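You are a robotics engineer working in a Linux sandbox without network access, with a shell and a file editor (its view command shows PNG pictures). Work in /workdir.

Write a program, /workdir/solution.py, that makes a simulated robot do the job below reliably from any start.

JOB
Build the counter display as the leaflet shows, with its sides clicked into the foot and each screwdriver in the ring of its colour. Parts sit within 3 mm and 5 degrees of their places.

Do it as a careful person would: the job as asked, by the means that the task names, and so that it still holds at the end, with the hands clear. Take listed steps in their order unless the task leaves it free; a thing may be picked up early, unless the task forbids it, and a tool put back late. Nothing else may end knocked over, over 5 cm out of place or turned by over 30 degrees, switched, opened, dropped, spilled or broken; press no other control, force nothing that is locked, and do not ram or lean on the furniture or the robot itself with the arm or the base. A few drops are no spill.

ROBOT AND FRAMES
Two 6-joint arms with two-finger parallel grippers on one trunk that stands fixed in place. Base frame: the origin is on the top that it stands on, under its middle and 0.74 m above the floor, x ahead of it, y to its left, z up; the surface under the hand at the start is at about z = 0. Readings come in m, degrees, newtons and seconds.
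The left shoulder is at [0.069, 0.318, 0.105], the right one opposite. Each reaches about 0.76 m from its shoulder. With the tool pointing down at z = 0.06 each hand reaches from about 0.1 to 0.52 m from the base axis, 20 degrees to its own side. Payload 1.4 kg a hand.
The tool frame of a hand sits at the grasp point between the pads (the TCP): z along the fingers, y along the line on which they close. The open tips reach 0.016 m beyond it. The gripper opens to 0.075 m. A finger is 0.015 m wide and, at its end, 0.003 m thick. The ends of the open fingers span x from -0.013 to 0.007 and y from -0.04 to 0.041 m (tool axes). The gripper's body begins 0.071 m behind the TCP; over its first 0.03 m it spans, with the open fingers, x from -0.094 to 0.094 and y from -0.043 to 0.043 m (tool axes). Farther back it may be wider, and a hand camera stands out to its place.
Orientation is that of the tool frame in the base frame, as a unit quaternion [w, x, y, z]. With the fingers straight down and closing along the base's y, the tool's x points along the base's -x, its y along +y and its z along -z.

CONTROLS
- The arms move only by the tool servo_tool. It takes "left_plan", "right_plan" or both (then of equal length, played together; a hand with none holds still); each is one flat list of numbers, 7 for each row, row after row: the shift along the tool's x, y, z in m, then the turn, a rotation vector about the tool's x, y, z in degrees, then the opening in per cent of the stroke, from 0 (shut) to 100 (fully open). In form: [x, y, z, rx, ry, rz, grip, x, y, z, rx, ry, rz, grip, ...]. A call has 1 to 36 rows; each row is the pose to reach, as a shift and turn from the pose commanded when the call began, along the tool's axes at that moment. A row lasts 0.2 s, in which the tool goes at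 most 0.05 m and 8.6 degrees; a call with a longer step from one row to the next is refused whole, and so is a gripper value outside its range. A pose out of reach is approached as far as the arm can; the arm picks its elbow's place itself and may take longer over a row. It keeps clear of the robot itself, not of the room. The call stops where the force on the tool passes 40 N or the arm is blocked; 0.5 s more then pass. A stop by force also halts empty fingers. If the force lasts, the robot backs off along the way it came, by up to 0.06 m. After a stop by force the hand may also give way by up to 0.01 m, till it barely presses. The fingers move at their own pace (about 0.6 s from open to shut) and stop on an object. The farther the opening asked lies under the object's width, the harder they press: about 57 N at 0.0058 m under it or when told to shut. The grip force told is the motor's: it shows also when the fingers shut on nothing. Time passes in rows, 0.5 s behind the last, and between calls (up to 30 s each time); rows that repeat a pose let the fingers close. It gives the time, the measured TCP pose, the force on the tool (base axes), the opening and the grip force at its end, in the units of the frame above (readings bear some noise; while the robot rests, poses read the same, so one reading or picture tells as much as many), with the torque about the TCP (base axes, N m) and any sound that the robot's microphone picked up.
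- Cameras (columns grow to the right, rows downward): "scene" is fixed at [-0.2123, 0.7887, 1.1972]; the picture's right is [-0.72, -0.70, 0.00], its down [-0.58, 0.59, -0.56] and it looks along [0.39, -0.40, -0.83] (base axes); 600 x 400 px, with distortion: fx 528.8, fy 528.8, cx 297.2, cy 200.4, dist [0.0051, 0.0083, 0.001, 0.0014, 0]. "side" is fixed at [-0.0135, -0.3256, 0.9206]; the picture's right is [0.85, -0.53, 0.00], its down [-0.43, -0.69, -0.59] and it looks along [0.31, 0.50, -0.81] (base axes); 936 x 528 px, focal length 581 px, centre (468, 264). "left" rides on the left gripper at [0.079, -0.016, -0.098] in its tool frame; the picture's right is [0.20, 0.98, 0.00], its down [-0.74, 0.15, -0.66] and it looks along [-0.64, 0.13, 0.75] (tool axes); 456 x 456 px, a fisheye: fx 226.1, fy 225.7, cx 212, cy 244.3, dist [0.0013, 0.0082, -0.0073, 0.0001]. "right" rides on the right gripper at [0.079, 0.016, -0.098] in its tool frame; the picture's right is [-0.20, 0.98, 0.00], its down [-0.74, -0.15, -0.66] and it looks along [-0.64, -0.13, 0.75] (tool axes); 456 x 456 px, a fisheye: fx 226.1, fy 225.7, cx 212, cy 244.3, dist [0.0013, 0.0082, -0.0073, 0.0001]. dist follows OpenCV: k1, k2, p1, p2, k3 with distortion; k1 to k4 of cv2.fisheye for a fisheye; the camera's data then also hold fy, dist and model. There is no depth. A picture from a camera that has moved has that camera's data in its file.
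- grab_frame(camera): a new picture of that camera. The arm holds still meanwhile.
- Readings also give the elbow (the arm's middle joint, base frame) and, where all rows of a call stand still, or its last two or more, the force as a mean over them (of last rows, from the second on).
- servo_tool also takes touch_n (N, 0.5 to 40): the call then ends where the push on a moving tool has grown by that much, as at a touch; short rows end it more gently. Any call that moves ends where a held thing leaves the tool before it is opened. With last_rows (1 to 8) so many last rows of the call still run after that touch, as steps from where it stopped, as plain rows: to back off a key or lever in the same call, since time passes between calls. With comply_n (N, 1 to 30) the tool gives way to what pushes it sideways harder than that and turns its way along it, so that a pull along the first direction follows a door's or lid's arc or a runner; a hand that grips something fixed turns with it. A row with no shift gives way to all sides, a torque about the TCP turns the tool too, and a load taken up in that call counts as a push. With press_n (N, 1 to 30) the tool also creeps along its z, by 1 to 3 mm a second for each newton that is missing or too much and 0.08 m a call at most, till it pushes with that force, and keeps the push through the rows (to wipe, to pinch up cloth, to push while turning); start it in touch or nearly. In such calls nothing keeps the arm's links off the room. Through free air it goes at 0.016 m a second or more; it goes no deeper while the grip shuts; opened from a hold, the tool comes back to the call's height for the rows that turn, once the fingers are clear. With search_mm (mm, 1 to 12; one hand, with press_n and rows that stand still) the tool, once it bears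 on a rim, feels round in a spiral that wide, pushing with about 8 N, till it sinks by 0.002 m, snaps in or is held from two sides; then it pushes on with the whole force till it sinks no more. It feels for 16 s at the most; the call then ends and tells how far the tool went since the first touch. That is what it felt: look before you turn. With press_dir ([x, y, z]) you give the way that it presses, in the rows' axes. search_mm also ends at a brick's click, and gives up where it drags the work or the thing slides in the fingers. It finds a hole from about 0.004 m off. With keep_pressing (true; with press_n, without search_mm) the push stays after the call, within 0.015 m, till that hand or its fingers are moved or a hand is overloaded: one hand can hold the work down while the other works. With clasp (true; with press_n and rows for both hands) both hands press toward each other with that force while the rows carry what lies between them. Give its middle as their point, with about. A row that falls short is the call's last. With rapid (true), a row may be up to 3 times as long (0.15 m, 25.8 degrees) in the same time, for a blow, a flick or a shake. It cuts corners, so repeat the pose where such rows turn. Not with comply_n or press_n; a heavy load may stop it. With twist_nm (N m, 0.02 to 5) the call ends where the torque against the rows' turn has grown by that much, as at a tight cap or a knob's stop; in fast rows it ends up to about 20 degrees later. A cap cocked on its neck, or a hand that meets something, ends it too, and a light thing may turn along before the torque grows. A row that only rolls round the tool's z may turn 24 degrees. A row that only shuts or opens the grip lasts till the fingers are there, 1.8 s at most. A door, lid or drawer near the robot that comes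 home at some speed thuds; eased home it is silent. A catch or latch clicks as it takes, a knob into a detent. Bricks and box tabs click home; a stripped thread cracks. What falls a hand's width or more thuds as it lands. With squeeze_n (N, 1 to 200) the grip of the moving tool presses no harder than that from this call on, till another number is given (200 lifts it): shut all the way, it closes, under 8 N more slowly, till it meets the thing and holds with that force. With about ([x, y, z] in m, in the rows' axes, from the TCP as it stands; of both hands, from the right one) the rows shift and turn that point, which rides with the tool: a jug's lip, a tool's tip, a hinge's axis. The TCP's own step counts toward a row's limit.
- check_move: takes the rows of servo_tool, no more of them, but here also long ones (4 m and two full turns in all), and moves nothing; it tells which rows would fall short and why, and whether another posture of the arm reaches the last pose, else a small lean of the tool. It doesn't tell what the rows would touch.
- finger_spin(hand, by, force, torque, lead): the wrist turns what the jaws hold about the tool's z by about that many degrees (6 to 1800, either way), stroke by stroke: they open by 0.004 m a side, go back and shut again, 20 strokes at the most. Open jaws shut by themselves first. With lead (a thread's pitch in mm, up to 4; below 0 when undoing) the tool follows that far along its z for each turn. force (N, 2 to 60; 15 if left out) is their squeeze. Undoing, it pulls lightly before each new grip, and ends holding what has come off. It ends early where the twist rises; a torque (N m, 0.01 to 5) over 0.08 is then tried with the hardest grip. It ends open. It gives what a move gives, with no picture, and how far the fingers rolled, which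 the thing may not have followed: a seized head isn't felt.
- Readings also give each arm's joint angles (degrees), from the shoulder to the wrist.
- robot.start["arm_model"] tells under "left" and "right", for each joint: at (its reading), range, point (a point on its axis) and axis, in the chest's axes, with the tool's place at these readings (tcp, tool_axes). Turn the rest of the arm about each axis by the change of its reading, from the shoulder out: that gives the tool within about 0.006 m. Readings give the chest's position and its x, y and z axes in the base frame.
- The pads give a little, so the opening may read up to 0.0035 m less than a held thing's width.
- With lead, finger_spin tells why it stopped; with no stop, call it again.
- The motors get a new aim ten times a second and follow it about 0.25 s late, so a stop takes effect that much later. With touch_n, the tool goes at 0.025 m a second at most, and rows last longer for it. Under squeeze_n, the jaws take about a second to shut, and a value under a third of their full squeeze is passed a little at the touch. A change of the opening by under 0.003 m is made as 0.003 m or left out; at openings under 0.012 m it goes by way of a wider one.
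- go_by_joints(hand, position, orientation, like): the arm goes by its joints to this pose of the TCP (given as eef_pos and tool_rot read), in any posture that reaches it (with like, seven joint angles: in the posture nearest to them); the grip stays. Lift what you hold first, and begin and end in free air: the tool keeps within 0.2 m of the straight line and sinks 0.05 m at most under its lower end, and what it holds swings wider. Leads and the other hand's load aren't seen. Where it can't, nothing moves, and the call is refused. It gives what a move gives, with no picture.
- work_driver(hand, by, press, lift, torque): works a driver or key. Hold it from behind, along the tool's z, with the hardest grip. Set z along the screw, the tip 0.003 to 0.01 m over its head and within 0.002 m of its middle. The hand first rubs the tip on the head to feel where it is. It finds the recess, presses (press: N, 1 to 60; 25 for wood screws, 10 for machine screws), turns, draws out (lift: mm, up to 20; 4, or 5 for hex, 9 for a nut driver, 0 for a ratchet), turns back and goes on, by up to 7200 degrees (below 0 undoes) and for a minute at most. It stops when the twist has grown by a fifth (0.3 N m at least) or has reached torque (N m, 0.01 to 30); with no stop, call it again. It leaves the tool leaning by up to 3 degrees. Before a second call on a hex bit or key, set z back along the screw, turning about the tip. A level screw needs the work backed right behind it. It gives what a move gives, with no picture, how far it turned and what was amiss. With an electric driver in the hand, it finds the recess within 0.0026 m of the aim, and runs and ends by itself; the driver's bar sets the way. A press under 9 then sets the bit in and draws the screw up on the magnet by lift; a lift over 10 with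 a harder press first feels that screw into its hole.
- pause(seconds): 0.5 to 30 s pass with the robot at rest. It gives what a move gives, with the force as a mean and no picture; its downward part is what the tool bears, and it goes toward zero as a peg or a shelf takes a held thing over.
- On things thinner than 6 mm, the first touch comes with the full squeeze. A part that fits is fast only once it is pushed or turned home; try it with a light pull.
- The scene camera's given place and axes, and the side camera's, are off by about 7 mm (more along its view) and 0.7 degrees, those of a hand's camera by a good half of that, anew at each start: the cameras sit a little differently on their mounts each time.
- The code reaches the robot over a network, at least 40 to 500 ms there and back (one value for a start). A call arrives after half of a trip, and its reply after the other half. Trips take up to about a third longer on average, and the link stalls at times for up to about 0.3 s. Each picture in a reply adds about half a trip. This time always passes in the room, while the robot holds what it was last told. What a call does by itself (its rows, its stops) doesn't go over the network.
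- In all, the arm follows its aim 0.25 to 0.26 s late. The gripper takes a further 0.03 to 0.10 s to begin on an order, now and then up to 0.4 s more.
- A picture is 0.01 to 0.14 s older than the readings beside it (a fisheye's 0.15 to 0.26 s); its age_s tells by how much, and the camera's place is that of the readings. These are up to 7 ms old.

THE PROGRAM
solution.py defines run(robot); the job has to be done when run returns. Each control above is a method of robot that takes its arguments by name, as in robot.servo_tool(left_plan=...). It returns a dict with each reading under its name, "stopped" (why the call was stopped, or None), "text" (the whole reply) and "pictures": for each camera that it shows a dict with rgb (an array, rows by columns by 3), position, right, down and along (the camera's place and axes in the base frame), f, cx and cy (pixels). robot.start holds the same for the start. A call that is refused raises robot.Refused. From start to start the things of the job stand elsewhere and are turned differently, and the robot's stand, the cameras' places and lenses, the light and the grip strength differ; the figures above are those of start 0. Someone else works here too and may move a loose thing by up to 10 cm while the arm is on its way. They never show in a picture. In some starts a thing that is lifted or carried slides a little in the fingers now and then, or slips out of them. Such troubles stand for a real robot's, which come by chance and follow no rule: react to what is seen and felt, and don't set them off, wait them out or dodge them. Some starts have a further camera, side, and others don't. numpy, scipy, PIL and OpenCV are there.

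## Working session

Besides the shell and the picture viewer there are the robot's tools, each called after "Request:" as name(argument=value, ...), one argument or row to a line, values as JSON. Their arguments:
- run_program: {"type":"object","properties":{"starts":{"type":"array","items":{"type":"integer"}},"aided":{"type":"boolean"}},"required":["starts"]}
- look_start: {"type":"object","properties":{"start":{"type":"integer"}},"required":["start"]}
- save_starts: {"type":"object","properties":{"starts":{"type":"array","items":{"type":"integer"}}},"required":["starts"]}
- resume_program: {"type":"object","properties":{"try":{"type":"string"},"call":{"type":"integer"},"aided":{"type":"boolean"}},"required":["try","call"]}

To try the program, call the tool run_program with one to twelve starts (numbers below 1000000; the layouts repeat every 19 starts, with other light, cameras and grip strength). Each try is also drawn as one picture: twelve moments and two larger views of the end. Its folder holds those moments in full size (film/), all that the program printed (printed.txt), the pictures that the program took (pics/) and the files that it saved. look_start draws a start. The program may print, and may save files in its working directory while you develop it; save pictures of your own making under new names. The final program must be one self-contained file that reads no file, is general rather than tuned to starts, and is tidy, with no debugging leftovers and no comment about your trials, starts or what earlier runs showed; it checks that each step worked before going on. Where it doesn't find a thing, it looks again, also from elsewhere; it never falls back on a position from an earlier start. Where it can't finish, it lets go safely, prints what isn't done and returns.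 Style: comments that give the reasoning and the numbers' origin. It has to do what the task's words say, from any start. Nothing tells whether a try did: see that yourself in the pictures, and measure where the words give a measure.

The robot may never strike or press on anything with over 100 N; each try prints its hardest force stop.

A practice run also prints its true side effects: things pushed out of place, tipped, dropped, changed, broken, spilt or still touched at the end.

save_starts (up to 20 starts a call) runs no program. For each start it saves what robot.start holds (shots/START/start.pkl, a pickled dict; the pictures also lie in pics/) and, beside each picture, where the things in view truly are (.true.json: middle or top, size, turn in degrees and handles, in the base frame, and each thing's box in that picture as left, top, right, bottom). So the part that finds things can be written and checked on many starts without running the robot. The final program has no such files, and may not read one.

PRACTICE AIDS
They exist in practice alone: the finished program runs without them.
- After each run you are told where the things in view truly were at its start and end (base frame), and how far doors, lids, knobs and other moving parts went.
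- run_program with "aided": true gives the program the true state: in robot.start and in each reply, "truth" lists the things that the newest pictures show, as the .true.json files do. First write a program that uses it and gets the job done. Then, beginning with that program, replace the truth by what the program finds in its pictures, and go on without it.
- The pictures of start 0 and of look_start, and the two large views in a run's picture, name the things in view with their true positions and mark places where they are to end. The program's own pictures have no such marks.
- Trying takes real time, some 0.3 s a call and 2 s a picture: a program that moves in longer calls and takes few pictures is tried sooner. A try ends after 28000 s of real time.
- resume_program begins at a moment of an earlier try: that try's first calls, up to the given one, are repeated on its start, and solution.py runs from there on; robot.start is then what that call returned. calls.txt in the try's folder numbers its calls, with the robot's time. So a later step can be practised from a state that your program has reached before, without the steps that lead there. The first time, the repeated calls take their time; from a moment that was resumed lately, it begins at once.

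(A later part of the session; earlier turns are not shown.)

Request:
run_program(
  starts=[113,114,115,116,117,118,119,120,121,122,123,124],
)

```text
start 113: the program ran to its end; ended at 1597 s after 608 calls; force stops 0; side effects: none; picture: runs/056_start113/film.png
truly, at the start (base frame, m): display foot middle [0.345, -0.036, 0.013], turned 91.0 degrees; display sign middle [0.356, -0.389, 0.06], turned -1.0 degrees; green stubby screwdriver middle [0.137, 0.144, 0.013], turned -17.0 degrees; orange stubby screwdriver middle [0.154, 0.285, 0.013], turned 22.0 degrees; two-hole rail middle [0.144, -0.062, 0.007], turned 72.0 degrees; red screwdriver middle [0.374, 0.214, 0.013], turned 97.0 degrees; blue screwdriver middle [0.411, 0.297, 0.013], turned 106.0 degrees; yellow screwdriver middle [0.366, 0.147, 0.013], turned 93.0 degrees; three-hole rail middle [0.476, -0.019, 0.007], turned -84.0 degrees; stepped display side middle [0.318, -0.248, 0.101], turned -91.0 degrees; stepped display side middle [0.317, -0.318, 0.101], turned -91.0 degrees; slotted panel rest middle [0.357, -0.319, 0.013], turned -91.0 degrees; yellow selector cam middle [0.265, -0.473, 0.029], turned -20.0 degrees; green grease tin middle [0.395, 0.52, 0.008], turned -90.0 degrees; yellow bit holder carton middle [0.245, 0.51, 0.008], turned 5.0 degrees; clear model cover middle [0.425, -0.57, 0.012], turned -90.0 degrees
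truly, at the end (base frame, m): display foot middle [0.344, -0.095, 0.013], turned -109.0 degrees; display sign middle [0.354, -0.397, 0.06], turned -3.0 degrees; green stubby screwdriver middle [0.137, 0.144, 0.013], turned -17.0 degrees; orange stubby screwdriver middle [0.154, 0.285, 0.013], turned 22.0 degrees; two-hole rail middle [0.16, -0.12, 0.007], turned 102.0 degrees; red screwdriver middle [0.374, 0.214, 0.013], turned 97.0 degrees; blue screwdriver middle [0.411, 0.297, 0.013], turned 106.0 degrees; yellow screwdriver middle [0.366, 0.147, 0.013], turned 93.0 degrees; three-hole rail middle [0.214, 0.214, 0.007], turned -97.0 degrees; stepped display side middle [0.379, 0.009, 0.102], turned -109.0 degrees; stepped display side middle [0.449, -0.178, 0.087], turned -102.0 degrees; yellow selector cam middle [0.265, -0.473, 0.029], turned -20.0 degrees; yellow bit holder carton middle [0.245, 0.51, 0.008], turned 5.0 degrees; toothed ratchet wheel middle [0.275, -0.56, 0.025], turned -90.0 degrees; brown mailer right inner wall middle [0.25, 0.629, 0.002], turned to -0.0 degrees (shut 90.0, open 0.0); brown mailer right wall top middle [0.25, 0.66, 0.002], turned to -0.0 degrees (shut 90.0, open 0.0)
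truly, parts that move: brown mailer right inner wall turns from 90 (shut) to 0 (open) degrees: -0 at the start, -0 to -0 on the way, -0 at the end; brown mailer right wall top turns from 90 (shut) to 0 (open) degrees: -0 at the start, -0 to -0 on the way, -0 at the end; brown mailer right front ear turns from 90 (shut) to 0 (open) degrees: -0 at the start, -0 to -0 on the way, -0 at the end; brown mailer right outer wall turns from 90 (shut) to 0 (open) degrees: -0 at the start, -0 to -0 on the way, -0 at the end; brown mailer right lid wing turns from 90 (shut) to 0 (open) degrees: 0 at the start, 0 to 0 on the way, 0 at the end
[19] survey: not found: orange driver
[61] set_foot: the right arm was held up 23 mm from its aim
[62] set_foot: the right arm was held up 23 mm from its aim
[64] set_foot: the right arm was held up 20 mm from its aim
[102] install: the foot has been moved
[115] install: the foot has been moved
[165] install: the foot has been moved
[181] install: the foot has been moved
[192] install: the foot has been moved
[255] install: the second side does not go in
[262] install: the foot has been moved
[265] install: the left arm was held up 75 mm from its aim
[265] put_down: no way to hand the second side over
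[265] put_down: no way to hand the second side over
[265] put_down: no way to hand the second side over
[265] put_down: no way to hand the second side over
[265] put_down: no way to hand the second side over
[265] put_down: no way to hand the second side over
[265] put_down: no way to hand the second side over
[265] put_down: no way to hand the second side over
[265] Not done: second side, three-hole rail, two-hole rail, sign, yellow driver, blue driver, red driver, orange driver, green driver

start 114: the program ran to its end; ended at 1156 s after 508 calls; force stops 0; side effects: none; picture: runs/056_start114/film.png
truly, at the start (base frame, m): display foot middle [0.331, 0.159, 0.013], turned -79.0 degrees; display sign middle [0.37, -0.194, 0.06], turned 11.0 degrees; green stubby screwdriver middle [0.22, 0.363, 0.013], turned -1.0 degrees; orange stubby screwdriver middle [0.157, 0.452, 0.013], turned 7.0 degrees; two-hole rail middle [0.151, 0.21, 0.007], turned 96.0 degrees; red screwdriver middle [0.366, 0.425, 0.013], turned 92.0 degrees; blue screwdriver middle [0.466, 0.491, 0.013], turned 89.0 degrees; yellow screwdriver middle [0.4, 0.356, 0.013], turned 95.0 degrees; three-hole rail middle [0.489, 0.133, 0.007], turned -88.0 degrees; stepped display side middle [0.304, -0.064, 0.101], turned -79.0 degrees; stepped display side middle [0.318, -0.133, 0.101], turned -79.0 degrees; yellow bit holder carton middle [0.245, 0.71, 0.008], turned 5.0 degrees; clear model cover middle [0.425, -0.37, 0.012], turned -90.0 degrees; yellow selector cam middle [0.265, -0.273, 0.029], turned -20.0 degrees; toothed ratchet wheel middle [0.275, -0.36, 0.025], turned -90.0 degrees; slotted panel rest middle [0.357, -0.125, 0.013], turned -79.0 degrees
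truly, at the end (base frame, m): display foot middle [0.331, 0.159, 0.013], turned -79.0 degrees; display sign middle [0.381, 0.169, 0.216], turned 101.0 degrees; green stubby screwdriver middle [0.285, 0.188, 0.098], turned -77.0 degrees; orange stubby screwdriver middle [0.301, 0.114, 0.098], turned -109.0 degrees; two-hole rail middle [0.294, 0.151, 0.081], turned -79.0 degrees; red screwdriver middle [0.33, 0.231, 0.136], turned -149.0 degrees; blue screwdriver middle [0.344, 0.161, 0.136], turned -70.0 degrees; yellow screwdriver middle [0.358, 0.091, 0.136], turned -71.0 degrees; three-hole rail middle [0.344, 0.161, 0.129], turned -79.0 degrees; stepped display side middle [0.31, 0.267, 0.102], turned -79.0 degrees; stepped display side middle [0.353, 0.051, 0.102], turned -79.0 degrees; wide bronze bush middle [0.27, -0.45, 0.005], turned -90.0 degrees; toothed ratchet wheel middle [0.275, -0.36, 0.025], turned -90.0 degrees; ratchet model base middle [0.325, -0.62, 0.037], turned -90.0 degrees; yellow selector cam middle [0.265, -0.273, 0.029], turned -20.0 degrees; yellow bit holder carton middle [0.245, 0.71, 0.008], turned 5.0 degrees
truly, parts that move: brown mailer right inner wall turns from 90 (shut) to 0 (open) degrees: -0 at the start, -0 to -0 on the way, -0 at the end
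[174] The display is built.

start 115: the program ran to its end; ended at 1341 s after 543 calls; force stops 0; side effects: none; picture: runs/056_start115/film.png
truly, at the start (base frame, m): display foot middle [0.326, 0.371, 0.013], turned -96.0 degrees; display sign middle [0.284, 0.012, 0.06], turned -7.0 degrees; green stubby screwdriver middle [0.209, 0.505, 0.013], turned 6.0 degrees; orange stubby screwdriver middle [0.229, 0.685, 0.013], turned 0.0 degrees; two-hole rail middle [0.132, 0.547, 0.007], turned 87.0 degrees; red screwdriver middle [0.369, 0.609, 0.013], turned 92.0 degrees; blue screwdriver middle [0.395, 0.694, 0.013], turned 90.0 degrees; yellow screwdriver middle [0.378, 0.544, 0.013], turned 91.0 degrees; three-hole rail middle [0.458, 0.354, 0.007], turned 91.0 degrees; stepped display side middle [0.261, 0.156, 0.101], turned -97.0 degrees; stepped display side middle [0.253, 0.086, 0.101], turned -97.0 degrees; clear model cover middle [0.425, -0.17, 0.012], turned -90.0 degrees; wide bronze bush middle [0.27, -0.25, 0.005], turned -90.0 degrees; ratchet model base middle [0.325, -0.42, 0.037], turned -90.0 degrees; toothed ratchet wheel middle [0.275, -0.16, 0.025], turned -90.0 degrees; display leaflet middle [0.612, 0.378, 0.133], turned -90.0 degrees
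truly, at the end (base frame, m): display foot middle [0.326, 0.371, 0.013], turned -96.0 degrees; display sign middle [0.376, 0.365, 0.216], turned -96.0 degrees; green stubby screwdriver middle [0.291, 0.412, 0.098], turned -97.0 degrees; orange stubby screwdriver middle [0.285, 0.336, 0.098], turned -115.0 degrees; two-hole rail middle [0.288, 0.374, 0.081], turned -96.0 degrees; red screwdriver middle [0.347, 0.441, 0.136], turned -103.0 degrees; blue screwdriver middle [0.339, 0.37, 0.136], turned -124.0 degrees; yellow screwdriver middle [0.332, 0.298, 0.136], turned -147.0 degrees; three-hole rail middle [0.339, 0.37, 0.129], turned -96.0 degrees; stepped display side middle [0.338, 0.48, 0.102], turned -96.0 degrees; stepped display side middle [0.315, 0.261, 0.102], turned -96.0 degrees; ratchet model base middle [0.325, -0.42, 0.037], turned -90.0 degrees; green model pawl middle [0.317, -0.623, 0.011], turned -82.0 degrees; wide bronze bush middle [0.27, -0.25, 0.005], turned -90.0 degrees; red model pawl middle [0.323, -0.733, 0.011], turned -98.0 degrees; toothed ratchet wheel middle [0.275, -0.16, 0.025], turned -90.0 degrees
truly, parts that move: brown mailer right inner wall turns from 90 (shut) to 0 (open) degrees: -0 at the start, -0 to -0 on the way, -0 at the end
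[180] The display is built.

start 116: the program ran to its end; ended at 1524 s after 606 calls; force stops 0; side effects: none; picture: runs/056_start116/film.png
truly, at the start (base frame, m): display foot middle [0.279, 0.293, 0.013], turned 5.0 degrees; display sign middle [0.341, 0.0, 0.06], turned 4.0 degrees; green stubby screwdriver middle [0.232, 0.556, 0.013], turned -17.0 degrees; orange stubby screwdriver middle [0.23, 0.689, 0.013], turned -7.0 degrees; two-hole rail middle [0.133, 0.521, 0.007], turned 80.0 degrees; red screwdriver middle [0.395, 0.625, 0.013], turned 86.0 degrees; blue screwdriver middle [0.368, 0.684, 0.013], turned 91.0 degrees; yellow screwdriver middle [0.38, 0.56, 0.013], turned 91.0 degrees; three-hole rail middle [0.463, 0.376, 0.007], turned -92.0 degrees; stepped display side middle [0.292, 0.138, 0.101], turned -86.0 degrees; stepped display side middle [0.296, 0.068, 0.101], turned -86.0 degrees; clear model cover middle [0.425, -0.17, 0.012], turned -90.0 degrees; wide bronze bush middle [0.27, -0.25, 0.005], turned -90.0 degrees; ratchet model base middle [0.325, -0.42, 0.037], turned -90.0 degrees; toothed ratchet wheel middle [0.275, -0.16, 0.025], turned -90.0 degrees; display leaflet middle [0.609, 0.362, 0.133], turned -89.0 degrees
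truly, at the end (base frame, m): display foot middle [0.327, 0.38, 0.013], turned -94.0 degrees; display sign middle [0.377, 0.376, 0.216], turned -94.0 degrees; green stubby screwdriver middle [0.292, 0.422, 0.098], turned -115.0 degrees; orange stubby screwdriver middle [0.286, 0.345, 0.098], turned -115.0 degrees; two-hole rail middle [0.289, 0.383, 0.081], turned -94.0 degrees; red screwdriver middle [0.345, 0.451, 0.136], turned -92.0 degrees; blue screwdriver middle [0.34, 0.378, 0.136], turned -124.0 degrees; yellow screwdriver middle [0.335, 0.308, 0.136], turned -43.0 degrees; three-hole rail middle [0.339, 0.379, 0.129], turned -94.0 degrees; stepped display side middle [0.336, 0.49, 0.102], turned -94.0 degrees; stepped display side middle [0.319, 0.27, 0.102], turned -94.0 degrees; ratchet model base middle [0.325, -0.42, 0.037], turned -90.0 degrees; green model pawl middle [0.317, -0.623, 0.011], turned -82.0 degrees; wide bronze bush middle [0.27, -0.25, 0.005], turned -90.0 degrees; red model pawl middle [0.323, -0.733, 0.011], turned -98.0 degrees; toothed ratchet wheel middle [0.275, -0.16, 0.025], turned -90.0 degrees
truly, parts that move: brown mailer right inner wall turns from 90 (shut) to 0 (open) degrees: -0 at the start, -0 to -0 on the way, -0 at the end
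[186] The display is built.

start 117: the program ran to its end; ended at 1069 s after 453 calls; force stops 0; side effects: none; picture: runs/056_start117/film.png
truly, at the start (base frame, m): display foot middle [0.351, 0.159, 0.013], turned -95.0 degrees; display sign middle [0.288, -0.156, 0.06], turned 1.0 degrees; green stubby screwdriver middle [0.223, 0.362, 0.013], turned -3.0 degrees; orange stubby screwdriver middle [0.197, 0.488, 0.013], turned 36.0 degrees; two-hole rail middle [0.162, 0.228, 0.007], turned 88.0 degrees; red screwdriver middle [0.365, 0.433, 0.013], turned 90.0 degrees; blue screwdriver middle [0.44, 0.514, 0.013], turned 87.0 degrees; yellow screwdriver middle [0.388, 0.38, 0.013], turned 87.0 degrees; three-hole rail middle [0.465, 0.165, 0.007], turned -90.0 degrees; stepped display side middle [0.247, -0.016, 0.101], turned -89.0 degrees; stepped display side middle [0.248, -0.086, 0.101], turned -89.0 degrees; clear model cover middle [0.425, -0.37, 0.012], turned -90.0 degrees; yellow selector cam middle [0.265, -0.273, 0.029], turned -20.0 degrees; toothed ratchet wheel middle [0.275, -0.36, 0.025], turned -90.0 degrees; yellow bit holder carton middle [0.245, 0.71, 0.008], turned 5.0 degrees; wide bronze bush middle [0.27, -0.45, 0.005], turned -90.0 degrees
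truly, at the end (base frame, m): display foot middle [0.35, 0.159, 0.013], turned -95.0 degrees; display sign middle [0.401, 0.152, 0.216], turned 85.0 degrees; green stubby screwdriver middle [0.315, 0.199, 0.098], turned -86.0 degrees; orange stubby screwdriver middle [0.31, 0.124, 0.098], turned -117.0 degrees; two-hole rail middle [0.312, 0.162, 0.081], turned -95.0 degrees; red screwdriver middle [0.37, 0.228, 0.136], turned -156.0 degrees; blue screwdriver middle [0.362, 0.158, 0.136], turned -65.0 degrees; yellow screwdriver middle [0.356, 0.086, 0.136], turned -72.0 degrees; three-hole rail middle [0.363, 0.158, 0.129], turned -95.0 degrees; stepped display side middle [0.36, 0.269, 0.102], turned -95.0 degrees; stepped display side middle [0.341, 0.049, 0.102], turned -95.0 degrees; wide bronze bush middle [0.27, -0.45, 0.005], turned -90.0 degrees; toothed ratchet wheel middle [0.275, -0.36, 0.025], turned -90.0 degrees; ratchet model base middle [0.325, -0.62, 0.037], turned -90.0 degrees; yellow bit holder carton middle [0.245, 0.71, 0.008], turned 5.0 degrees; yellow selector cam middle [0.265, -0.273, 0.029], turned -20.0 degrees
truly, parts that move: brown mailer right inner wall turns from 90 (shut) to 0 (open) degrees: -0 at the start, -0 to -0 on the way, -0 at the end
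[159] The display is built.

start 118: the program ran to its end; ended at 1279 s after 515 calls; force stops 0; side effects: none; picture: runs/056_start118/film.png
truly, at the start (base frame, m): display foot middle [0.337, 0.365, 0.013], turned -85.0 degrees; display sign middle [0.243, 0.029, 0.06], turned -7.0 degrees; green stubby screwdriver middle [0.167, 0.582, 0.013], turned -6.0 degrees; orange stubby screwdriver middle [0.208, 0.696, 0.013], turned 11.0 degrees; two-hole rail middle [0.176, 0.378, 0.007], turned -92.0 degrees; red screwdriver middle [0.369, 0.622, 0.013], turned 92.0 degrees; blue screwdriver middle [0.46, 0.696, 0.013], turned 85.0 degrees; yellow screwdriver middle [0.371, 0.556, 0.013], turned 80.0 degrees; three-hole rail middle [0.465, 0.365, 0.007], turned -90.0 degrees; stepped display side middle [0.219, 0.172, 0.101], turned -97.0 degrees; stepped display side middle [0.211, 0.103, 0.101], turned -97.0 degrees; clear model cover middle [0.425, -0.17, 0.012], turned -90.0 degrees; wide bronze bush middle [0.27, -0.25, 0.005], turned -90.0 degrees; ratchet model base middle [0.325, -0.42, 0.037], turned -90.0 degrees; toothed ratchet wheel middle [0.275, -0.16, 0.025], turned -90.0 degrees; model leaflet middle [0.624, -0.42, 0.133], turned -90.0 degrees
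truly, at the end (base frame, m): display foot middle [0.337, 0.365, 0.013], turned -85.0 degrees; display sign middle [0.388, 0.37, 0.216], turned -84.0 degrees; green stubby screwdriver middle [0.295, 0.398, 0.098], turned -97.0 degrees; orange stubby screwdriver middle [0.302, 0.323, 0.098], turned -118.0 degrees; two-hole rail middle [0.299, 0.361, 0.081], turned -85.0 degrees; red screwdriver middle [0.344, 0.437, 0.136], turned -113.0 degrees; blue screwdriver middle [0.351, 0.365, 0.136], turned -113.0 degrees; yellow screwdriver middle [0.356, 0.293, 0.136], turned -43.0 degrees; three-hole rail middle [0.35, 0.366, 0.129], turned -85.0 degrees; stepped display side middle [0.327, 0.474, 0.102], turned -85.0 degrees; stepped display side middle [0.348, 0.255, 0.102], turned -84.0 degrees; ratchet model base middle [0.325, -0.42, 0.037], turned -90.0 degrees; green model pawl middle [0.317, -0.623, 0.011], turned -82.0 degrees; wide bronze bush middle [0.27, -0.25, 0.005], turned -90.0 degrees; red model pawl middle [0.323, -0.733, 0.011], turned -98.0 degrees; toothed ratchet wheel middle [0.275, -0.16, 0.025], turned -90.0 degrees
truly, parts that move: brown mailer right inner wall turns from 90 (shut) to 0 (open) degrees: -0 at the start, -0 to -0 on the way, -0 at the end
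[170] The display is built.

start 119: the program ran to its end; ended at 1124 s after 448 calls; force stops 0; side effects: none; picture: runs/056_start119/film.png
truly, at the start (base frame, m): display foot middle [0.338, 0.181, 0.013], turned -93.0 degrees; display sign middle [0.354, -0.192, 0.06], turned -5.0 degrees; green stubby screwdriver middle [0.208, 0.299, 0.013], turned 0.0 degrees; orange stubby screwdriver middle [0.15, 0.445, 0.013], turned 16.0 degrees; two-hole rail middle [0.098, 0.157, 0.007], turned 171.0 degrees; red screwdriver middle [0.384, 0.421, 0.013], turned 94.0 degrees; blue screwdriver middle [0.464, 0.501, 0.013], turned 97.0 degrees; yellow screwdriver middle [0.394, 0.354, 0.013], turned 90.0 degrees; three-hole rail middle [0.458, 0.153, 0.007], turned -95.0 degrees; stepped display side middle [0.327, -0.048, 0.101], turned -95.0 degrees; stepped display side middle [0.32, -0.118, 0.101], turned -95.0 degrees; clear model cover middle [0.425, -0.37, 0.012], turned -90.0 degrees; yellow selector cam middle [0.265, -0.273, 0.029], turned -20.0 degrees; toothed ratchet wheel middle [0.275, -0.36, 0.025], turned -90.0 degrees; slotted panel rest middle [0.36, -0.122, 0.013], turned -95.0 degrees; wide bronze bush middle [0.27, -0.45, 0.005], turned -90.0 degrees
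truly, at the end (base frame, m): display foot middle [0.338, 0.181, 0.013], turned -93.0 degrees; display sign middle [0.388, 0.179, 0.216], turned 87.0 degrees; green stubby screwdriver middle [0.301, 0.221, 0.098], turned -72.0 degrees; orange stubby screwdriver middle [0.297, 0.146, 0.098], turned -95.0 degrees; two-hole rail middle [0.3, 0.183, 0.081], turned -93.0 degrees; red screwdriver middle [0.354, 0.252, 0.136], turned -134.0 degrees; blue screwdriver middle [0.349, 0.181, 0.136], turned -62.0 degrees; yellow screwdriver middle [0.347, 0.109, 0.136], turned -81.0 degrees; three-hole rail middle [0.35, 0.181, 0.129], turned -93.0 degrees; stepped display side middle [0.343, 0.291, 0.102], turned -92.0 degrees; stepped display side middle [0.333, 0.071, 0.102], turned -93.0 degrees; wide bronze bush middle [0.27, -0.45, 0.005], turned -90.0 degrees; toothed ratchet wheel middle [0.275, -0.36, 0.025], turned -90.0 degrees; ratchet model base middle [0.325, -0.62, 0.037], turned -90.0 degrees; yellow selector cam middle [0.265, -0.273, 0.029], turned -20.0 degrees; yellow bit holder carton middle [0.245, 0.71, 0.008], turned 5.0 degrees
truly, parts that move: brown mailer right inner wall turns from 90 (shut) to 0 (open) degrees: -0 at the start, -0 to -0 on the way, -0 at the end
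[162] The display is built.

start 120: the program ran to its end; ended at 1235 s after 526 calls; force stops 0; side effects: none; picture: runs/056_start120/film.png
truly, at the start (base frame, m): display foot middle [0.359, 0.34, 0.013], turned -89.0 degrees; display sign middle [0.338, 0.008, 0.06], turned -12.0 degrees; green stubby screwdriver middle [0.127, 0.471, 0.013], turned -30.0 degrees; orange stubby screwdriver middle [0.134, 0.679, 0.013], turned 31.0 degrees; two-hole rail middle [0.232, 0.379, 0.007], turned 91.0 degrees; red screwdriver middle [0.413, 0.619, 0.013], turned 84.0 degrees; blue screwdriver middle [0.417, 0.708, 0.013], turned 101.0 degrees; yellow screwdriver middle [0.38, 0.532, 0.013], turned 84.0 degrees; three-hole rail middle [0.468, 0.344, 0.007], turned -90.0 degrees; stepped display side middle [0.329, 0.153, 0.101], turned -102.0 degrees; stepped display side middle [0.314, 0.085, 0.101], turned -102.0 degrees; clear model cover middle [0.425, -0.17, 0.012], turned -90.0 degrees; wide bronze bush middle [0.27, -0.25, 0.005], turned -90.0 degrees; ratchet model base middle [0.325, -0.42, 0.037], turned -90.0 degrees; toothed ratchet wheel middle [0.275, -0.16, 0.025], turned -90.0 degrees; display leaflet middle [0.624, 0.365, 0.133], turned -90.0 degrees
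truly, at the end (base frame, m): display foot middle [0.359, 0.341, 0.013], turned -89.0 degrees; display sign middle [0.409, 0.34, 0.216], turned -89.0 degrees; green stubby screwdriver middle [0.32, 0.379, 0.098], turned -111.0 degrees; orange stubby screwdriver middle [0.321, 0.302, 0.098], turned -131.0 degrees; two-hole rail middle [0.32, 0.34, 0.081], turned -89.0 degrees; red screwdriver middle [0.371, 0.412, 0.136], turned -124.0 degrees; blue screwdriver middle [0.371, 0.341, 0.136], turned -127.0 degrees; yellow screwdriver middle [0.372, 0.27, 0.136], turned -60.0 degrees; three-hole rail middle [0.371, 0.341, 0.129], turned -89.0 degrees; stepped display side middle [0.358, 0.45, 0.102], turned -89.0 degrees; stepped display side middle [0.36, 0.231, 0.102], turned -89.0 degrees; ratchet model base middle [0.325, -0.42, 0.037], turned -90.0 degrees; green model pawl middle [0.317, -0.623, 0.011], turned -82.0 degrees; wide bronze bush middle [0.27, -0.25, 0.005], turned -90.0 degrees; red model pawl middle [0.323, -0.733, 0.011], turned -98.0 degrees; toothed ratchet wheel middle [0.275, -0.16, 0.025], turned -90.0 degrees
truly, parts that move: brown mailer right inner wall turns from 90 (shut) to 0 (open) degrees: -0 at the start, -0 to -0 on the way, -0 at the end
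[185] The display is built.

start 121: the program ran to its end; ended at 1039 s after 463 calls; force stops 0; side effects: none; picture: runs/056_start121/film.png
truly, at the start (base frame, m): display foot middle [0.313, -0.057, 0.013], turned -85.0 degrees; display sign middle [0.329, -0.392, 0.06], turned 3.0 degrees; green stubby screwdriver middle [0.199, 0.163, 0.013], turned -29.0 degrees; orange stubby screwdriver middle [0.208, 0.284, 0.013], turned -14.0 degrees; two-hole rail middle [0.12, -0.043, 0.007], turned -93.0 degrees; red screwdriver middle [0.371, 0.212, 0.013], turned 92.0 degrees; blue screwdriver middle [0.486, 0.292, 0.013], turned 98.0 degrees; yellow screwdriver middle [0.371, 0.161, 0.013], turned 89.0 degrees; three-hole rail middle [0.457, -0.016, 0.007], turned -85.0 degrees; stepped display side middle [0.283, -0.255, 0.101], turned -87.0 degrees; stepped display side middle [0.286, -0.324, 0.101], turned -87.0 degrees; slotted panel rest middle [0.326, -0.322, 0.013], turned -87.0 degrees; yellow selector cam middle [0.265, -0.473, 0.029], turned -20.0 degrees; green grease tin middle [0.395, 0.52, 0.008], turned -90.0 degrees; yellow bit holder carton middle [0.245, 0.51, 0.008], turned 5.0 degrees; clear model cover middle [0.425, -0.57, 0.012], turned -90.0 degrees
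truly, at the end (base frame, m): display foot middle [0.313, -0.057, 0.013], turned -85.0 degrees; display sign middle [0.363, -0.053, 0.216], turned 95.0 degrees; green stubby screwdriver middle [0.271, -0.023, 0.098], turned -116.0 degrees; orange stubby screwdriver middle [0.278, -0.099, 0.098], turned -116.0 degrees; two-hole rail middle [0.274, -0.06, 0.081], turned -85.0 degrees; red screwdriver middle [0.32, 0.016, 0.136], turned -99.0 degrees; blue screwdriver middle [0.325, -0.057, 0.136], turned -84.0 degrees; yellow screwdriver middle [0.331, -0.128, 0.136], turned -95.0 degrees; three-hole rail middle [0.325, -0.056, 0.129], turned -85.0 degrees; stepped display side middle [0.304, 0.052, 0.102], turned -85.0 degrees; stepped display side middle [0.322, -0.167, 0.102], turned -85.0 degrees; yellow selector cam middle [0.265, -0.473, 0.029], turned -20.0 degrees; toothed ratchet wheel middle [0.275, -0.56, 0.025], turned -90.0 degrees; yellow bit holder carton middle [0.245, 0.51, 0.008], turned 5.0 degrees; brown mailer right inner wall middle [0.25, 0.629, 0.002], turned to -0.0 degrees (shut 90.0, open 0.0); slotted panel rest middle [0.326, -0.322, 0.013], turned -87.0 degrees
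truly, parts that move: brown mailer right inner wall turns from 90 (shut) to 0 (open) degrees: -0 at the start, -0 to -0 on the way, -0 at the end; brown mailer right wall top turns from 90 (shut) to 0 (open) degrees: -0 at the start, -0 to -0 on the way, -0 at the end; brown mailer right front ear turns from 90 (shut) to 0 (open) degrees: -0 at the start, -0 to -0 on the way, -0 at the end; brown mailer right outer wall turns from 90 (shut) to 0 (open) degrees: -0 at the start, -0 to -0 on the way, -0 at the end
[157] The display is built.

start 122: the program ran to its end; ended at 1214 s after 522 calls; force stops 0; side effects: none; picture: runs/056_start122/film.png
truly, at the start (base frame, m): display foot middle [0.324, 0.364, 0.013], turned -83.0 degrees; display sign middle [0.317, 0.031, 0.06], turned 9.0 degrees; green stubby screwdriver middle [0.227, 0.57, 0.013], turned -10.0 degrees; orange stubby screwdriver middle [0.234, 0.697, 0.013], turned 5.0 degrees; two-hole rail middle [0.092, 0.485, 0.007], turned -66.0 degrees; red screwdriver middle [0.387, 0.621, 0.013], turned 98.0 degrees; blue screwdriver middle [0.373, 0.704, 0.013], turned 93.0 degrees; yellow screwdriver middle [0.386, 0.554, 0.013], turned 95.0 degrees; three-hole rail middle [0.46, 0.356, 0.007], turned -84.0 degrees; stepped display side middle [0.256, 0.163, 0.101], turned -81.0 degrees; stepped display side middle [0.266, 0.094, 0.101], turned -81.0 degrees; clear model cover middle [0.425, -0.17, 0.012], turned -90.0 degrees; wide bronze bush middle [0.27, -0.25, 0.005], turned -90.0 degrees; ratchet model base middle [0.325, -0.42, 0.037], turned -90.0 degrees; display leaflet middle [0.611, 0.328, 0.133], turned -92.0 degrees; toothed ratchet wheel middle [0.275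, -0.16, 0.025], turned -90.0 degrees
truly, at the end (base frame, m): display foot middle [0.324, 0.364, 0.013], turned -83.0 degrees; display sign middle [0.374, 0.369, 0.216], turned 97.0 degrees; green stubby screwdriver middle [0.282, 0.396, 0.098], turned -103.0 degrees; orange stubby screwdriver middle [0.29, 0.322, 0.098], turned -127.0 degrees; two-hole rail middle [0.286, 0.359, 0.081], turned -83.0 degrees; red screwdriver middle [0.328, 0.436, 0.136], turned -113.0 degrees; blue screwdriver middle [0.337, 0.365, 0.136], turned -122.0 degrees; yellow screwdriver middle [0.346, 0.294, 0.136], turned -132.0 degrees; three-hole rail middle [0.336, 0.365, 0.129], turned -83.0 degrees; stepped display side middle [0.31, 0.473, 0.102], turned -83.0 degrees; stepped display side middle [0.338, 0.255, 0.102], turned -83.0 degrees; ratchet model base middle [0.325, -0.42, 0.037], turned -90.0 degrees; green model pawl middle [0.317, -0.623, 0.011], turned -82.0 degrees; wide bronze bush middle [0.27, -0.25, 0.005], turned -90.0 degrees; red model pawl middle [0.323, -0.733, 0.011], turned -98.0 degrees; toothed ratchet wheel middle [0.275, -0.16, 0.025], turned -90.0 degrees
truly, parts that move: brown mailer right inner wall turns from 90 (shut) to 0 (open) degrees: -0 at the start, -0 to -0 on the way, -0 at the end
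[178] The display is built.

start 123: the program ran to its end; ended at 1228 s after 528 calls; force stops 0; side effects: none; picture: runs/056_start123/film.png
truly, at the start (base frame, m): display foot middle [0.309, -0.05, 0.013], turned -82.0 degrees; display sign middle [0.335, -0.399, 0.06], turned 3.0 degrees; green stubby screwdriver middle [0.236, 0.167, 0.013], turned -5.0 degrees; orange stubby screwdriver middle [0.157, 0.2, 0.013], turned 30.0 degrees; two-hole rail middle [0.131, -0.006, 0.007], turned -73.0 degrees; red screwdriver middle [0.396, 0.214, 0.013], turned 85.0 degrees; blue screwdriver middle [0.391, 0.29, 0.013], turned 98.0 degrees; yellow screwdriver middle [0.401, 0.143, 0.013], turned 90.0 degrees; three-hole rail middle [0.452, -0.04, 0.007], turned -89.0 degrees; stepped display side middle [0.288, -0.261, 0.101], turned -87.0 degrees; stepped display side middle [0.292, -0.331, 0.101], turned -87.0 degrees; slotted panel rest middle [0.332, -0.329, 0.013], turned -87.0 degrees; yellow selector cam middle [0.265, -0.473, 0.029], turned -20.0 degrees; green grease tin middle [0.395, 0.52, 0.008], turned -90.0 degrees; yellow bit holder carton middle [0.245, 0.51, 0.008], turned 5.0 degrees; clear model cover middle [0.425, -0.57, 0.012], turned -90.0 degrees
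truly, at the end (base frame, m): display foot middle [0.248, -0.039, 0.013], turned -89.0 degrees; display sign middle [0.299, -0.039, 0.216], turned 91.0 degrees; green stubby screwdriver middle [0.209, -0.001, 0.098], turned -104.0 degrees; orange stubby screwdriver middle [0.21, -0.076, 0.098], turned -141.0 degrees; two-hole rail middle [0.21, -0.039, 0.081], turned -89.0 degrees; red screwdriver middle [0.258, 0.033, 0.136], turned -30.0 degrees; blue screwdriver middle [0.26, -0.039, 0.136], turned -153.0 degrees; yellow screwdriver middle [0.261, -0.111, 0.136], turned -72.0 degrees; three-hole rail middle [0.26, -0.039, 0.129], turned -89.0 degrees; stepped display side middle [0.247, 0.071, 0.102], turned -89.0 degrees; stepped display side middle [0.25, -0.149, 0.102], turned -89.0 degrees; yellow selector cam middle [0.265, -0.473, 0.029], turned -20.0 degrees; yellow bit holder carton middle [0.245, 0.51, 0.008], turned 5.0 degrees; toothed ratchet wheel middle [0.275, -0.56, 0.025], turned -90.0 degrees; brown mailer right inner wall middle [0.25, 0.629, 0.002], turned to -0.0 degrees (shut 90.0, open 0.0); brown mailer right wall top middle [0.25, 0.66, 0.002], turned to -0.0 degrees (shut 90.0, open 0.0)
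truly, parts that move: brown mailer right inner wall turns from 90 (shut) to 0 (open) degrees: -0 at the start, -0 to -0 on the way, -0 at the end; brown mailer right wall top turns from 90 (shut) to 0 (open) degrees: -0 at the start, -0 to -0 on the way, -0 at the end; brown mailer right front ear turns from 90 (shut) to 0 (open) degrees: -0 at the start, -0 to -0 on the way, -0 at the end; brown mailer right outer wall turns from 90 (shut) to 0 (open) degrees: -0 at the start, -0 to -0 on the way, -0 at the end
[183] The display is built.

start 124: the program ran to its end; ended at 1533 s after 568 calls; force stops 0; side effects: none; picture: runs/056_start124/film.png
truly, at the start (base frame, m): display foot middle [0.295, 0.165, 0.013], turned -90.0 degrees; display sign middle [0.323, -0.206, 0.06], turned 0.0 degrees; green stubby screwdriver middle [0.178, 0.378, 0.013], turned -4.0 degrees; orange stubby screwdriver middle [0.181, 0.497, 0.013], turned -3.0 degrees; two-hole rail middle [0.159, 0.177, 0.007], turned -96.0 degrees; red screwdriver middle [0.321, 0.411, 0.013], turned 95.0 degrees; blue screwdriver middle [0.42, 0.497, 0.013], turned 80.0 degrees; yellow screwdriver middle [0.325, 0.355, 0.013], turned 91.0 degrees; three-hole rail middle [0.401, 0.129, 0.007], turned 88.0 degrees; stepped display side middle [0.283, -0.066, 0.101], turned -90.0 degrees; stepped display side middle [0.283, -0.136, 0.101], turned -90.0 degrees; yellow bit holder carton middle [0.195, 0.71, 0.008], turned 5.0 degrees; clear model cover middle [0.375, -0.37, 0.012], turned -90.0 degrees; green grease tin middle [0.345, 0.72, 0.008], turned -90.0 degrees; slotted panel rest middle [0.323, -0.136, 0.013], turned -90.0 degrees; yellow selector cam middle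 [0.215, -0.273, 0.029], turned -20.0 degrees
truly, at the end (base frame, m): display foot middle [0.295, 0.165, 0.013], turned -90.0 degrees; display sign middle [0.346, 0.166, 0.216], turned 90.0 degrees; green stubby screwdriver middle [0.258, 0.203, 0.098], turned -23.0 degrees; orange stubby screwdriver middle [0.256, 0.128, 0.098], turned -161.0 degrees; two-hole rail middle [0.257, 0.165, 0.081], turned -90.0 degrees; red screwdriver middle [0.307, 0.237, 0.136], turned -145.0 degrees; blue screwdriver middle [0.306, 0.165, 0.136], turned -68.0 degrees; yellow screwdriver middle [0.308, 0.092, 0.136], turned -70.0 degrees; three-hole rail middle [0.307, 0.165, 0.129], turned -90.0 degrees; stepped display side middle [0.295, 0.275, 0.102], turned -90.0 degrees; stepped display side middle [0.295, 0.055, 0.102], turned -90.0 degrees; wide bronze bush middle [0.22, -0.45, 0.005], turned -90.0 degrees; toothed ratchet wheel middle [0.225, -0.36, 0.025], turned -90.0 degrees; ratchet model base middle [0.275, -0.62, 0.037], turned -90.0 degrees; yellow bit holder carton middle [0.195, 0.71, 0.008], turned 5.0 degrees; clear model cover middle [0.375, -0.37, 0.012], turned -90.0 degrees
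truly, parts that move: brown mailer right inner wall turns from 90 (shut) to 0 (open) degrees: -0 at the start, -0 to -0 on the way, -0 at the end
[103] install: out of the left arm's reach
[173] install: the left arm was stopped: stopped in row 7 (left hand): the held thing left the tool; the commanded pose is now the measured one
[194] The display is built.
```

```bash
cd /workdir; grep -v "^  look\|bear\|     in hand\|checkpoint\|drag" runs/056_start113/log.txt | cut -c1-130 | sed -n '/OUTLOOK\|left \[/,$p' | head -120; sed -n '/INSTALL sign/,/DONE sign/p' runs/056_start117/log.txt | tail -14| sed 's/\(look [0-9]* [a-z]*\).*\(sign:[^ ]*\).*/\1 \2/' | cut -c1-120
```

```text
   left [-7.51  0.32 -0.45  0.39  1.14 -2.4   0.    0.13  0.1   0.73  0.8   0.59] [-1.11 49.74  1.19  0.3  -1.1  -1.59]
   right [ 1.76 -0.91 -0.04  0.32 -3.18  1.52  0.    0.16 -0.05  0.52  0.61  0.7 ] [  6.03 -24.45  -0.84  -0.71  -0.66   0.19]
 PICK three-hole rail right at [  0. -15.  20.] z [ 0.    0.5  -0.87] x [-0.   -0.87 -0.5 ]
     found two 1.1 [135. -78.  -0.]
     found three 1.6 [452. -63.   0.]
 PICK three-hole rail right at [  0. -15.  20.] z [ 0.    0.5  -0.87] x [-0.   -0.87 -0.5 ]
   clamp w 0.0395 [-0.1  0.  -0.4 -0.   0.1  0. ]
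 LAY three-hole rail [0.2 0.2 0. ]
 SLIDE [(340.0, -42.0, -176), (346.0, -51.0, -176), (346.0, -51.0, -1), (328.0, -58.0, -1)]
     found blue 1.6 [391. 296.  12.]
     found red 1.7 [358. 210.  12.]
     foot [341.36 -46.69] -176.2 w 0.0151
     foot [339.55 -58.57] -150.0 w 0.0151
     found green 1.59 [117. 118.  12.]
     foot [340.16 -62.78] -122.0 w 0.0151
     foot [343.28 -73.18] -93.9 w 0.0152
     foot [357.82 -81.16] -66.0 w 0.0153
 SLID [357.4  -81.34] -66.0281575279141
 SLIDE [(357.0, -81.0, -66), (338.0, -68.0, -66), (338.0, -68.0, -1), (329.0, -64.0, -1)]
     found foot 1.07 [291. -76.  -0.]
 FOOT MOVED
     found rest 1.2 [ 246. -314.   -0.]
 SLID [291.95 -75.43] -78.91559800039252
 PICK two-hole rail right at [ 0. 60. 23.] z [-0.    0.09 -1.  ] x [-0.    1.    0.09]
     found foot 1.25 [357. -82.  -0.]
 FOOT MOVED
   clamp w 0.0393 [ 0.2  0.  -0.4  0.  -0.2 -0. ]
 LAY two-hole rail [ 0.46 -0.28  0.  ]
set_foot: the right arm was held up 23 mm from its aim
 LAY two-hole rail [ 0.47 -0.26  0.  ]
set_foot: the right arm was held up 23 mm from its aim
 LAY two-hole rail [ 0.47 -0.28  0.  ]
     found rest 0.97 [ 364. -336.    0.]
set_foot: the right arm was held up 20 mm from its aim
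 LAY two-hole rail [ 0.15 -0.14  0.  ]
 SLIDE [(357.0, -84.0, -66), (332.0, -55.0, -66), (332.0, -55.0, -6), (330.0, -50.0, -6)]
     found foot 1.38 [356. -84.  -0.]
 FOOT MOVED
     foot [340.29 -66.26] -62.2 w 0.0151
     foot [343.76 -62.92] -35.0 w 0.0151
     foot [345.58 -58.17] -11.0 w 0.0151
     foot [347.89 -54.76] -7.3 w 0.0151
 SLID [347.48 -54.56] -7.2412815381637
 OUTLOOK 0.84
INSTALL first side t 789.9 call 262
 PICK first side right at [-5.  0. 80.] z [ 0.57  0.   -0.82] x [-0.82  0.   -0.57]
     found rest 1.34 [ 363. -334.    0.]
     found rest 1.3 [ 364. -334.    0.]
   clamp w 0.0083 [-0.5  0.  -1.1  0.  -0.1  0. ]
     seen [-0.  -0.4 55.1] rot [0.2 0.5 0.4]
     seen [ 0.8 -0.1 23.6] rot [-0.1 -0.5 -0.1]
     found yellow 1.08 [240. 135.  12.]
     seen [-0.3  0.4 17.3] rot [ 0.2 -0.4  0.4]
     seen [-1.4  0.4  3.6] rot [0.1 0.7 0.4]
   call 296 None snap F [-1.5, -1.9, 18.9] w 0.0083
     found foot 1.42 [295. -50.   0.]
 FOOT MOVED
     confirm [-0.3  0.5  0.9] rot [ 0.1 -0.8  0.3]
 DONE first side [-0. -0.  0.] rot [-0.  0.  0.]
INSTALL second side t 883.9 call 302
 PICK second side right at [ 3.  0. 88.] z [ 0.5   0.   -0.87] x [-0.87  0.   -0.5 ]
     found foot 1.42 [351. -53.  -0.]
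 FOOT MOVED
     found rest 1.28 [ 365. -333.    0.]
   clamp w 0.0085 [-0.3  0.  -0.6  0.   0.1  0. ]
     found foot 1.09 [293. -46.  -0.]
 FOOT MOVED
     found two 1.47 [ 85. -86.  -0.]
install: the foot has been moved
INSTALL second side t 943.3 call 322
     found foot 1.15 [350. -54.   0.]
 FOOT MOVED
     found foot 1.15 [292. -46.   0.]
 FOOT MOVED
     refit second side
     seen [-0.1  4.6 57.9] rot [ 0.2  1.6 -0.1]
     found foot 1.17 [350. -54.   0.]
 FOOT MOVED
     refit second side
install: the foot has been moved
INSTALL second side t 993.5 call 339
     found foot 1.03 [292. -49.  -0.]
 FOOT MOVED
     found foot 1.28 [351. -54.   0.]
 FOOT MOVED
     found foot 1.25 [291. -49.   0.]
 FOOT MOVED
     found rest 1.06 [ 244. -324.   -0.]
     refit second side
     seen [ 2.4  2.  61.5] rot [ 0.5 -0.   0.8]
     found foot 1.29 [349. -53.  -0.]
 FOOT MOVED
     found rest 1.2 [ 366. -333.   -0.]
     found foot 1.21 [290. -50.   0.]
 FOOT MOVED
     seen [-1.8 -0.2 29.5] rot [-0.6  0.4 -0.1]
     found foot 1.31 [350. -54.  -0.]
 FOOT MOVED
     found foot 1.2 [290. -51.   0.]
 FOOT MOVED
     seen [-0.6  1.6 24.2] rot [ 0.4 -0.2 -0.1]
     found foot 1.26 [350. -54.  -0.]
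 FOOT MOVED
     found foot 1.2 [290. -51.   0.]
 FOOT MOVED
     refit second side
     seen [ 1.6  0.8 26.8] rot [-0.  -1.7  0.5]
     found foot 1.28 [350. -55.  -0.]
 FOOT MOVED
     found foot 1.19 [290. -52.   0.]
 FOOT MOVED
     refit second side
     seen [ 0.5 -1.1 19.3] rot [-0.1  1.3  0.2]
     found foot 1.32 [350. -55.  -0.]
 FOOT MOVED
     found foot 1.19 [289. -52.   0.]
 FOOT MOVED
     seen [-0.1 -0.8 26.5] rot [-0.1 -0.6  0.1]
     found foot 1.28 [350. -55.  -0.]
 FOOT MOVED
     bear (1.2,) [-0.3 -1.  -1.1 -0.7 -1.  -0.2] rot [ 0.2 -0.5 -0.1] F [0.2 1.  0. ]
  look 78 right sign:0.72/104
  look 79 left sign:0.97/128
     in hand w 0.0043 [-2.1 -1.2  0.3 -0.1  0.1 -0.2]
     seen [ 0.6 -1.5 -0.8 -0.3 -1.5  0. ] rot [ 0.2 -0.3 -0.2]
     bear (1.2,) [ 0.9 -0.1 -0.8  0.4 -0.1 -0.5] rot [ 0.1 -0.  -0.1] F [-0.7 -0.8  1.5]
  look 80 right sign:0.78/102
  look 81 left sign:0.98/128
     in hand w 0.0043 [-2.1 -1.1 -0.2 -0.   0.1 -0.2]
     seen [ 0.3 -0.4 -0.2  0.2 -0.4 -0.1] rot [ 0. -0. -0.]
checkpoint sign_in call 244 time 551.5
  look 82 left sign:0.99/140
     confirm [ 0.2 -2.  -0.6  0.2 -2.  -0.3] rot [0.1 0.3 0. ]
 DONE sign [-0. -2. -0. -0. -2. -0.] rot [-0. -0. -0.]
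```

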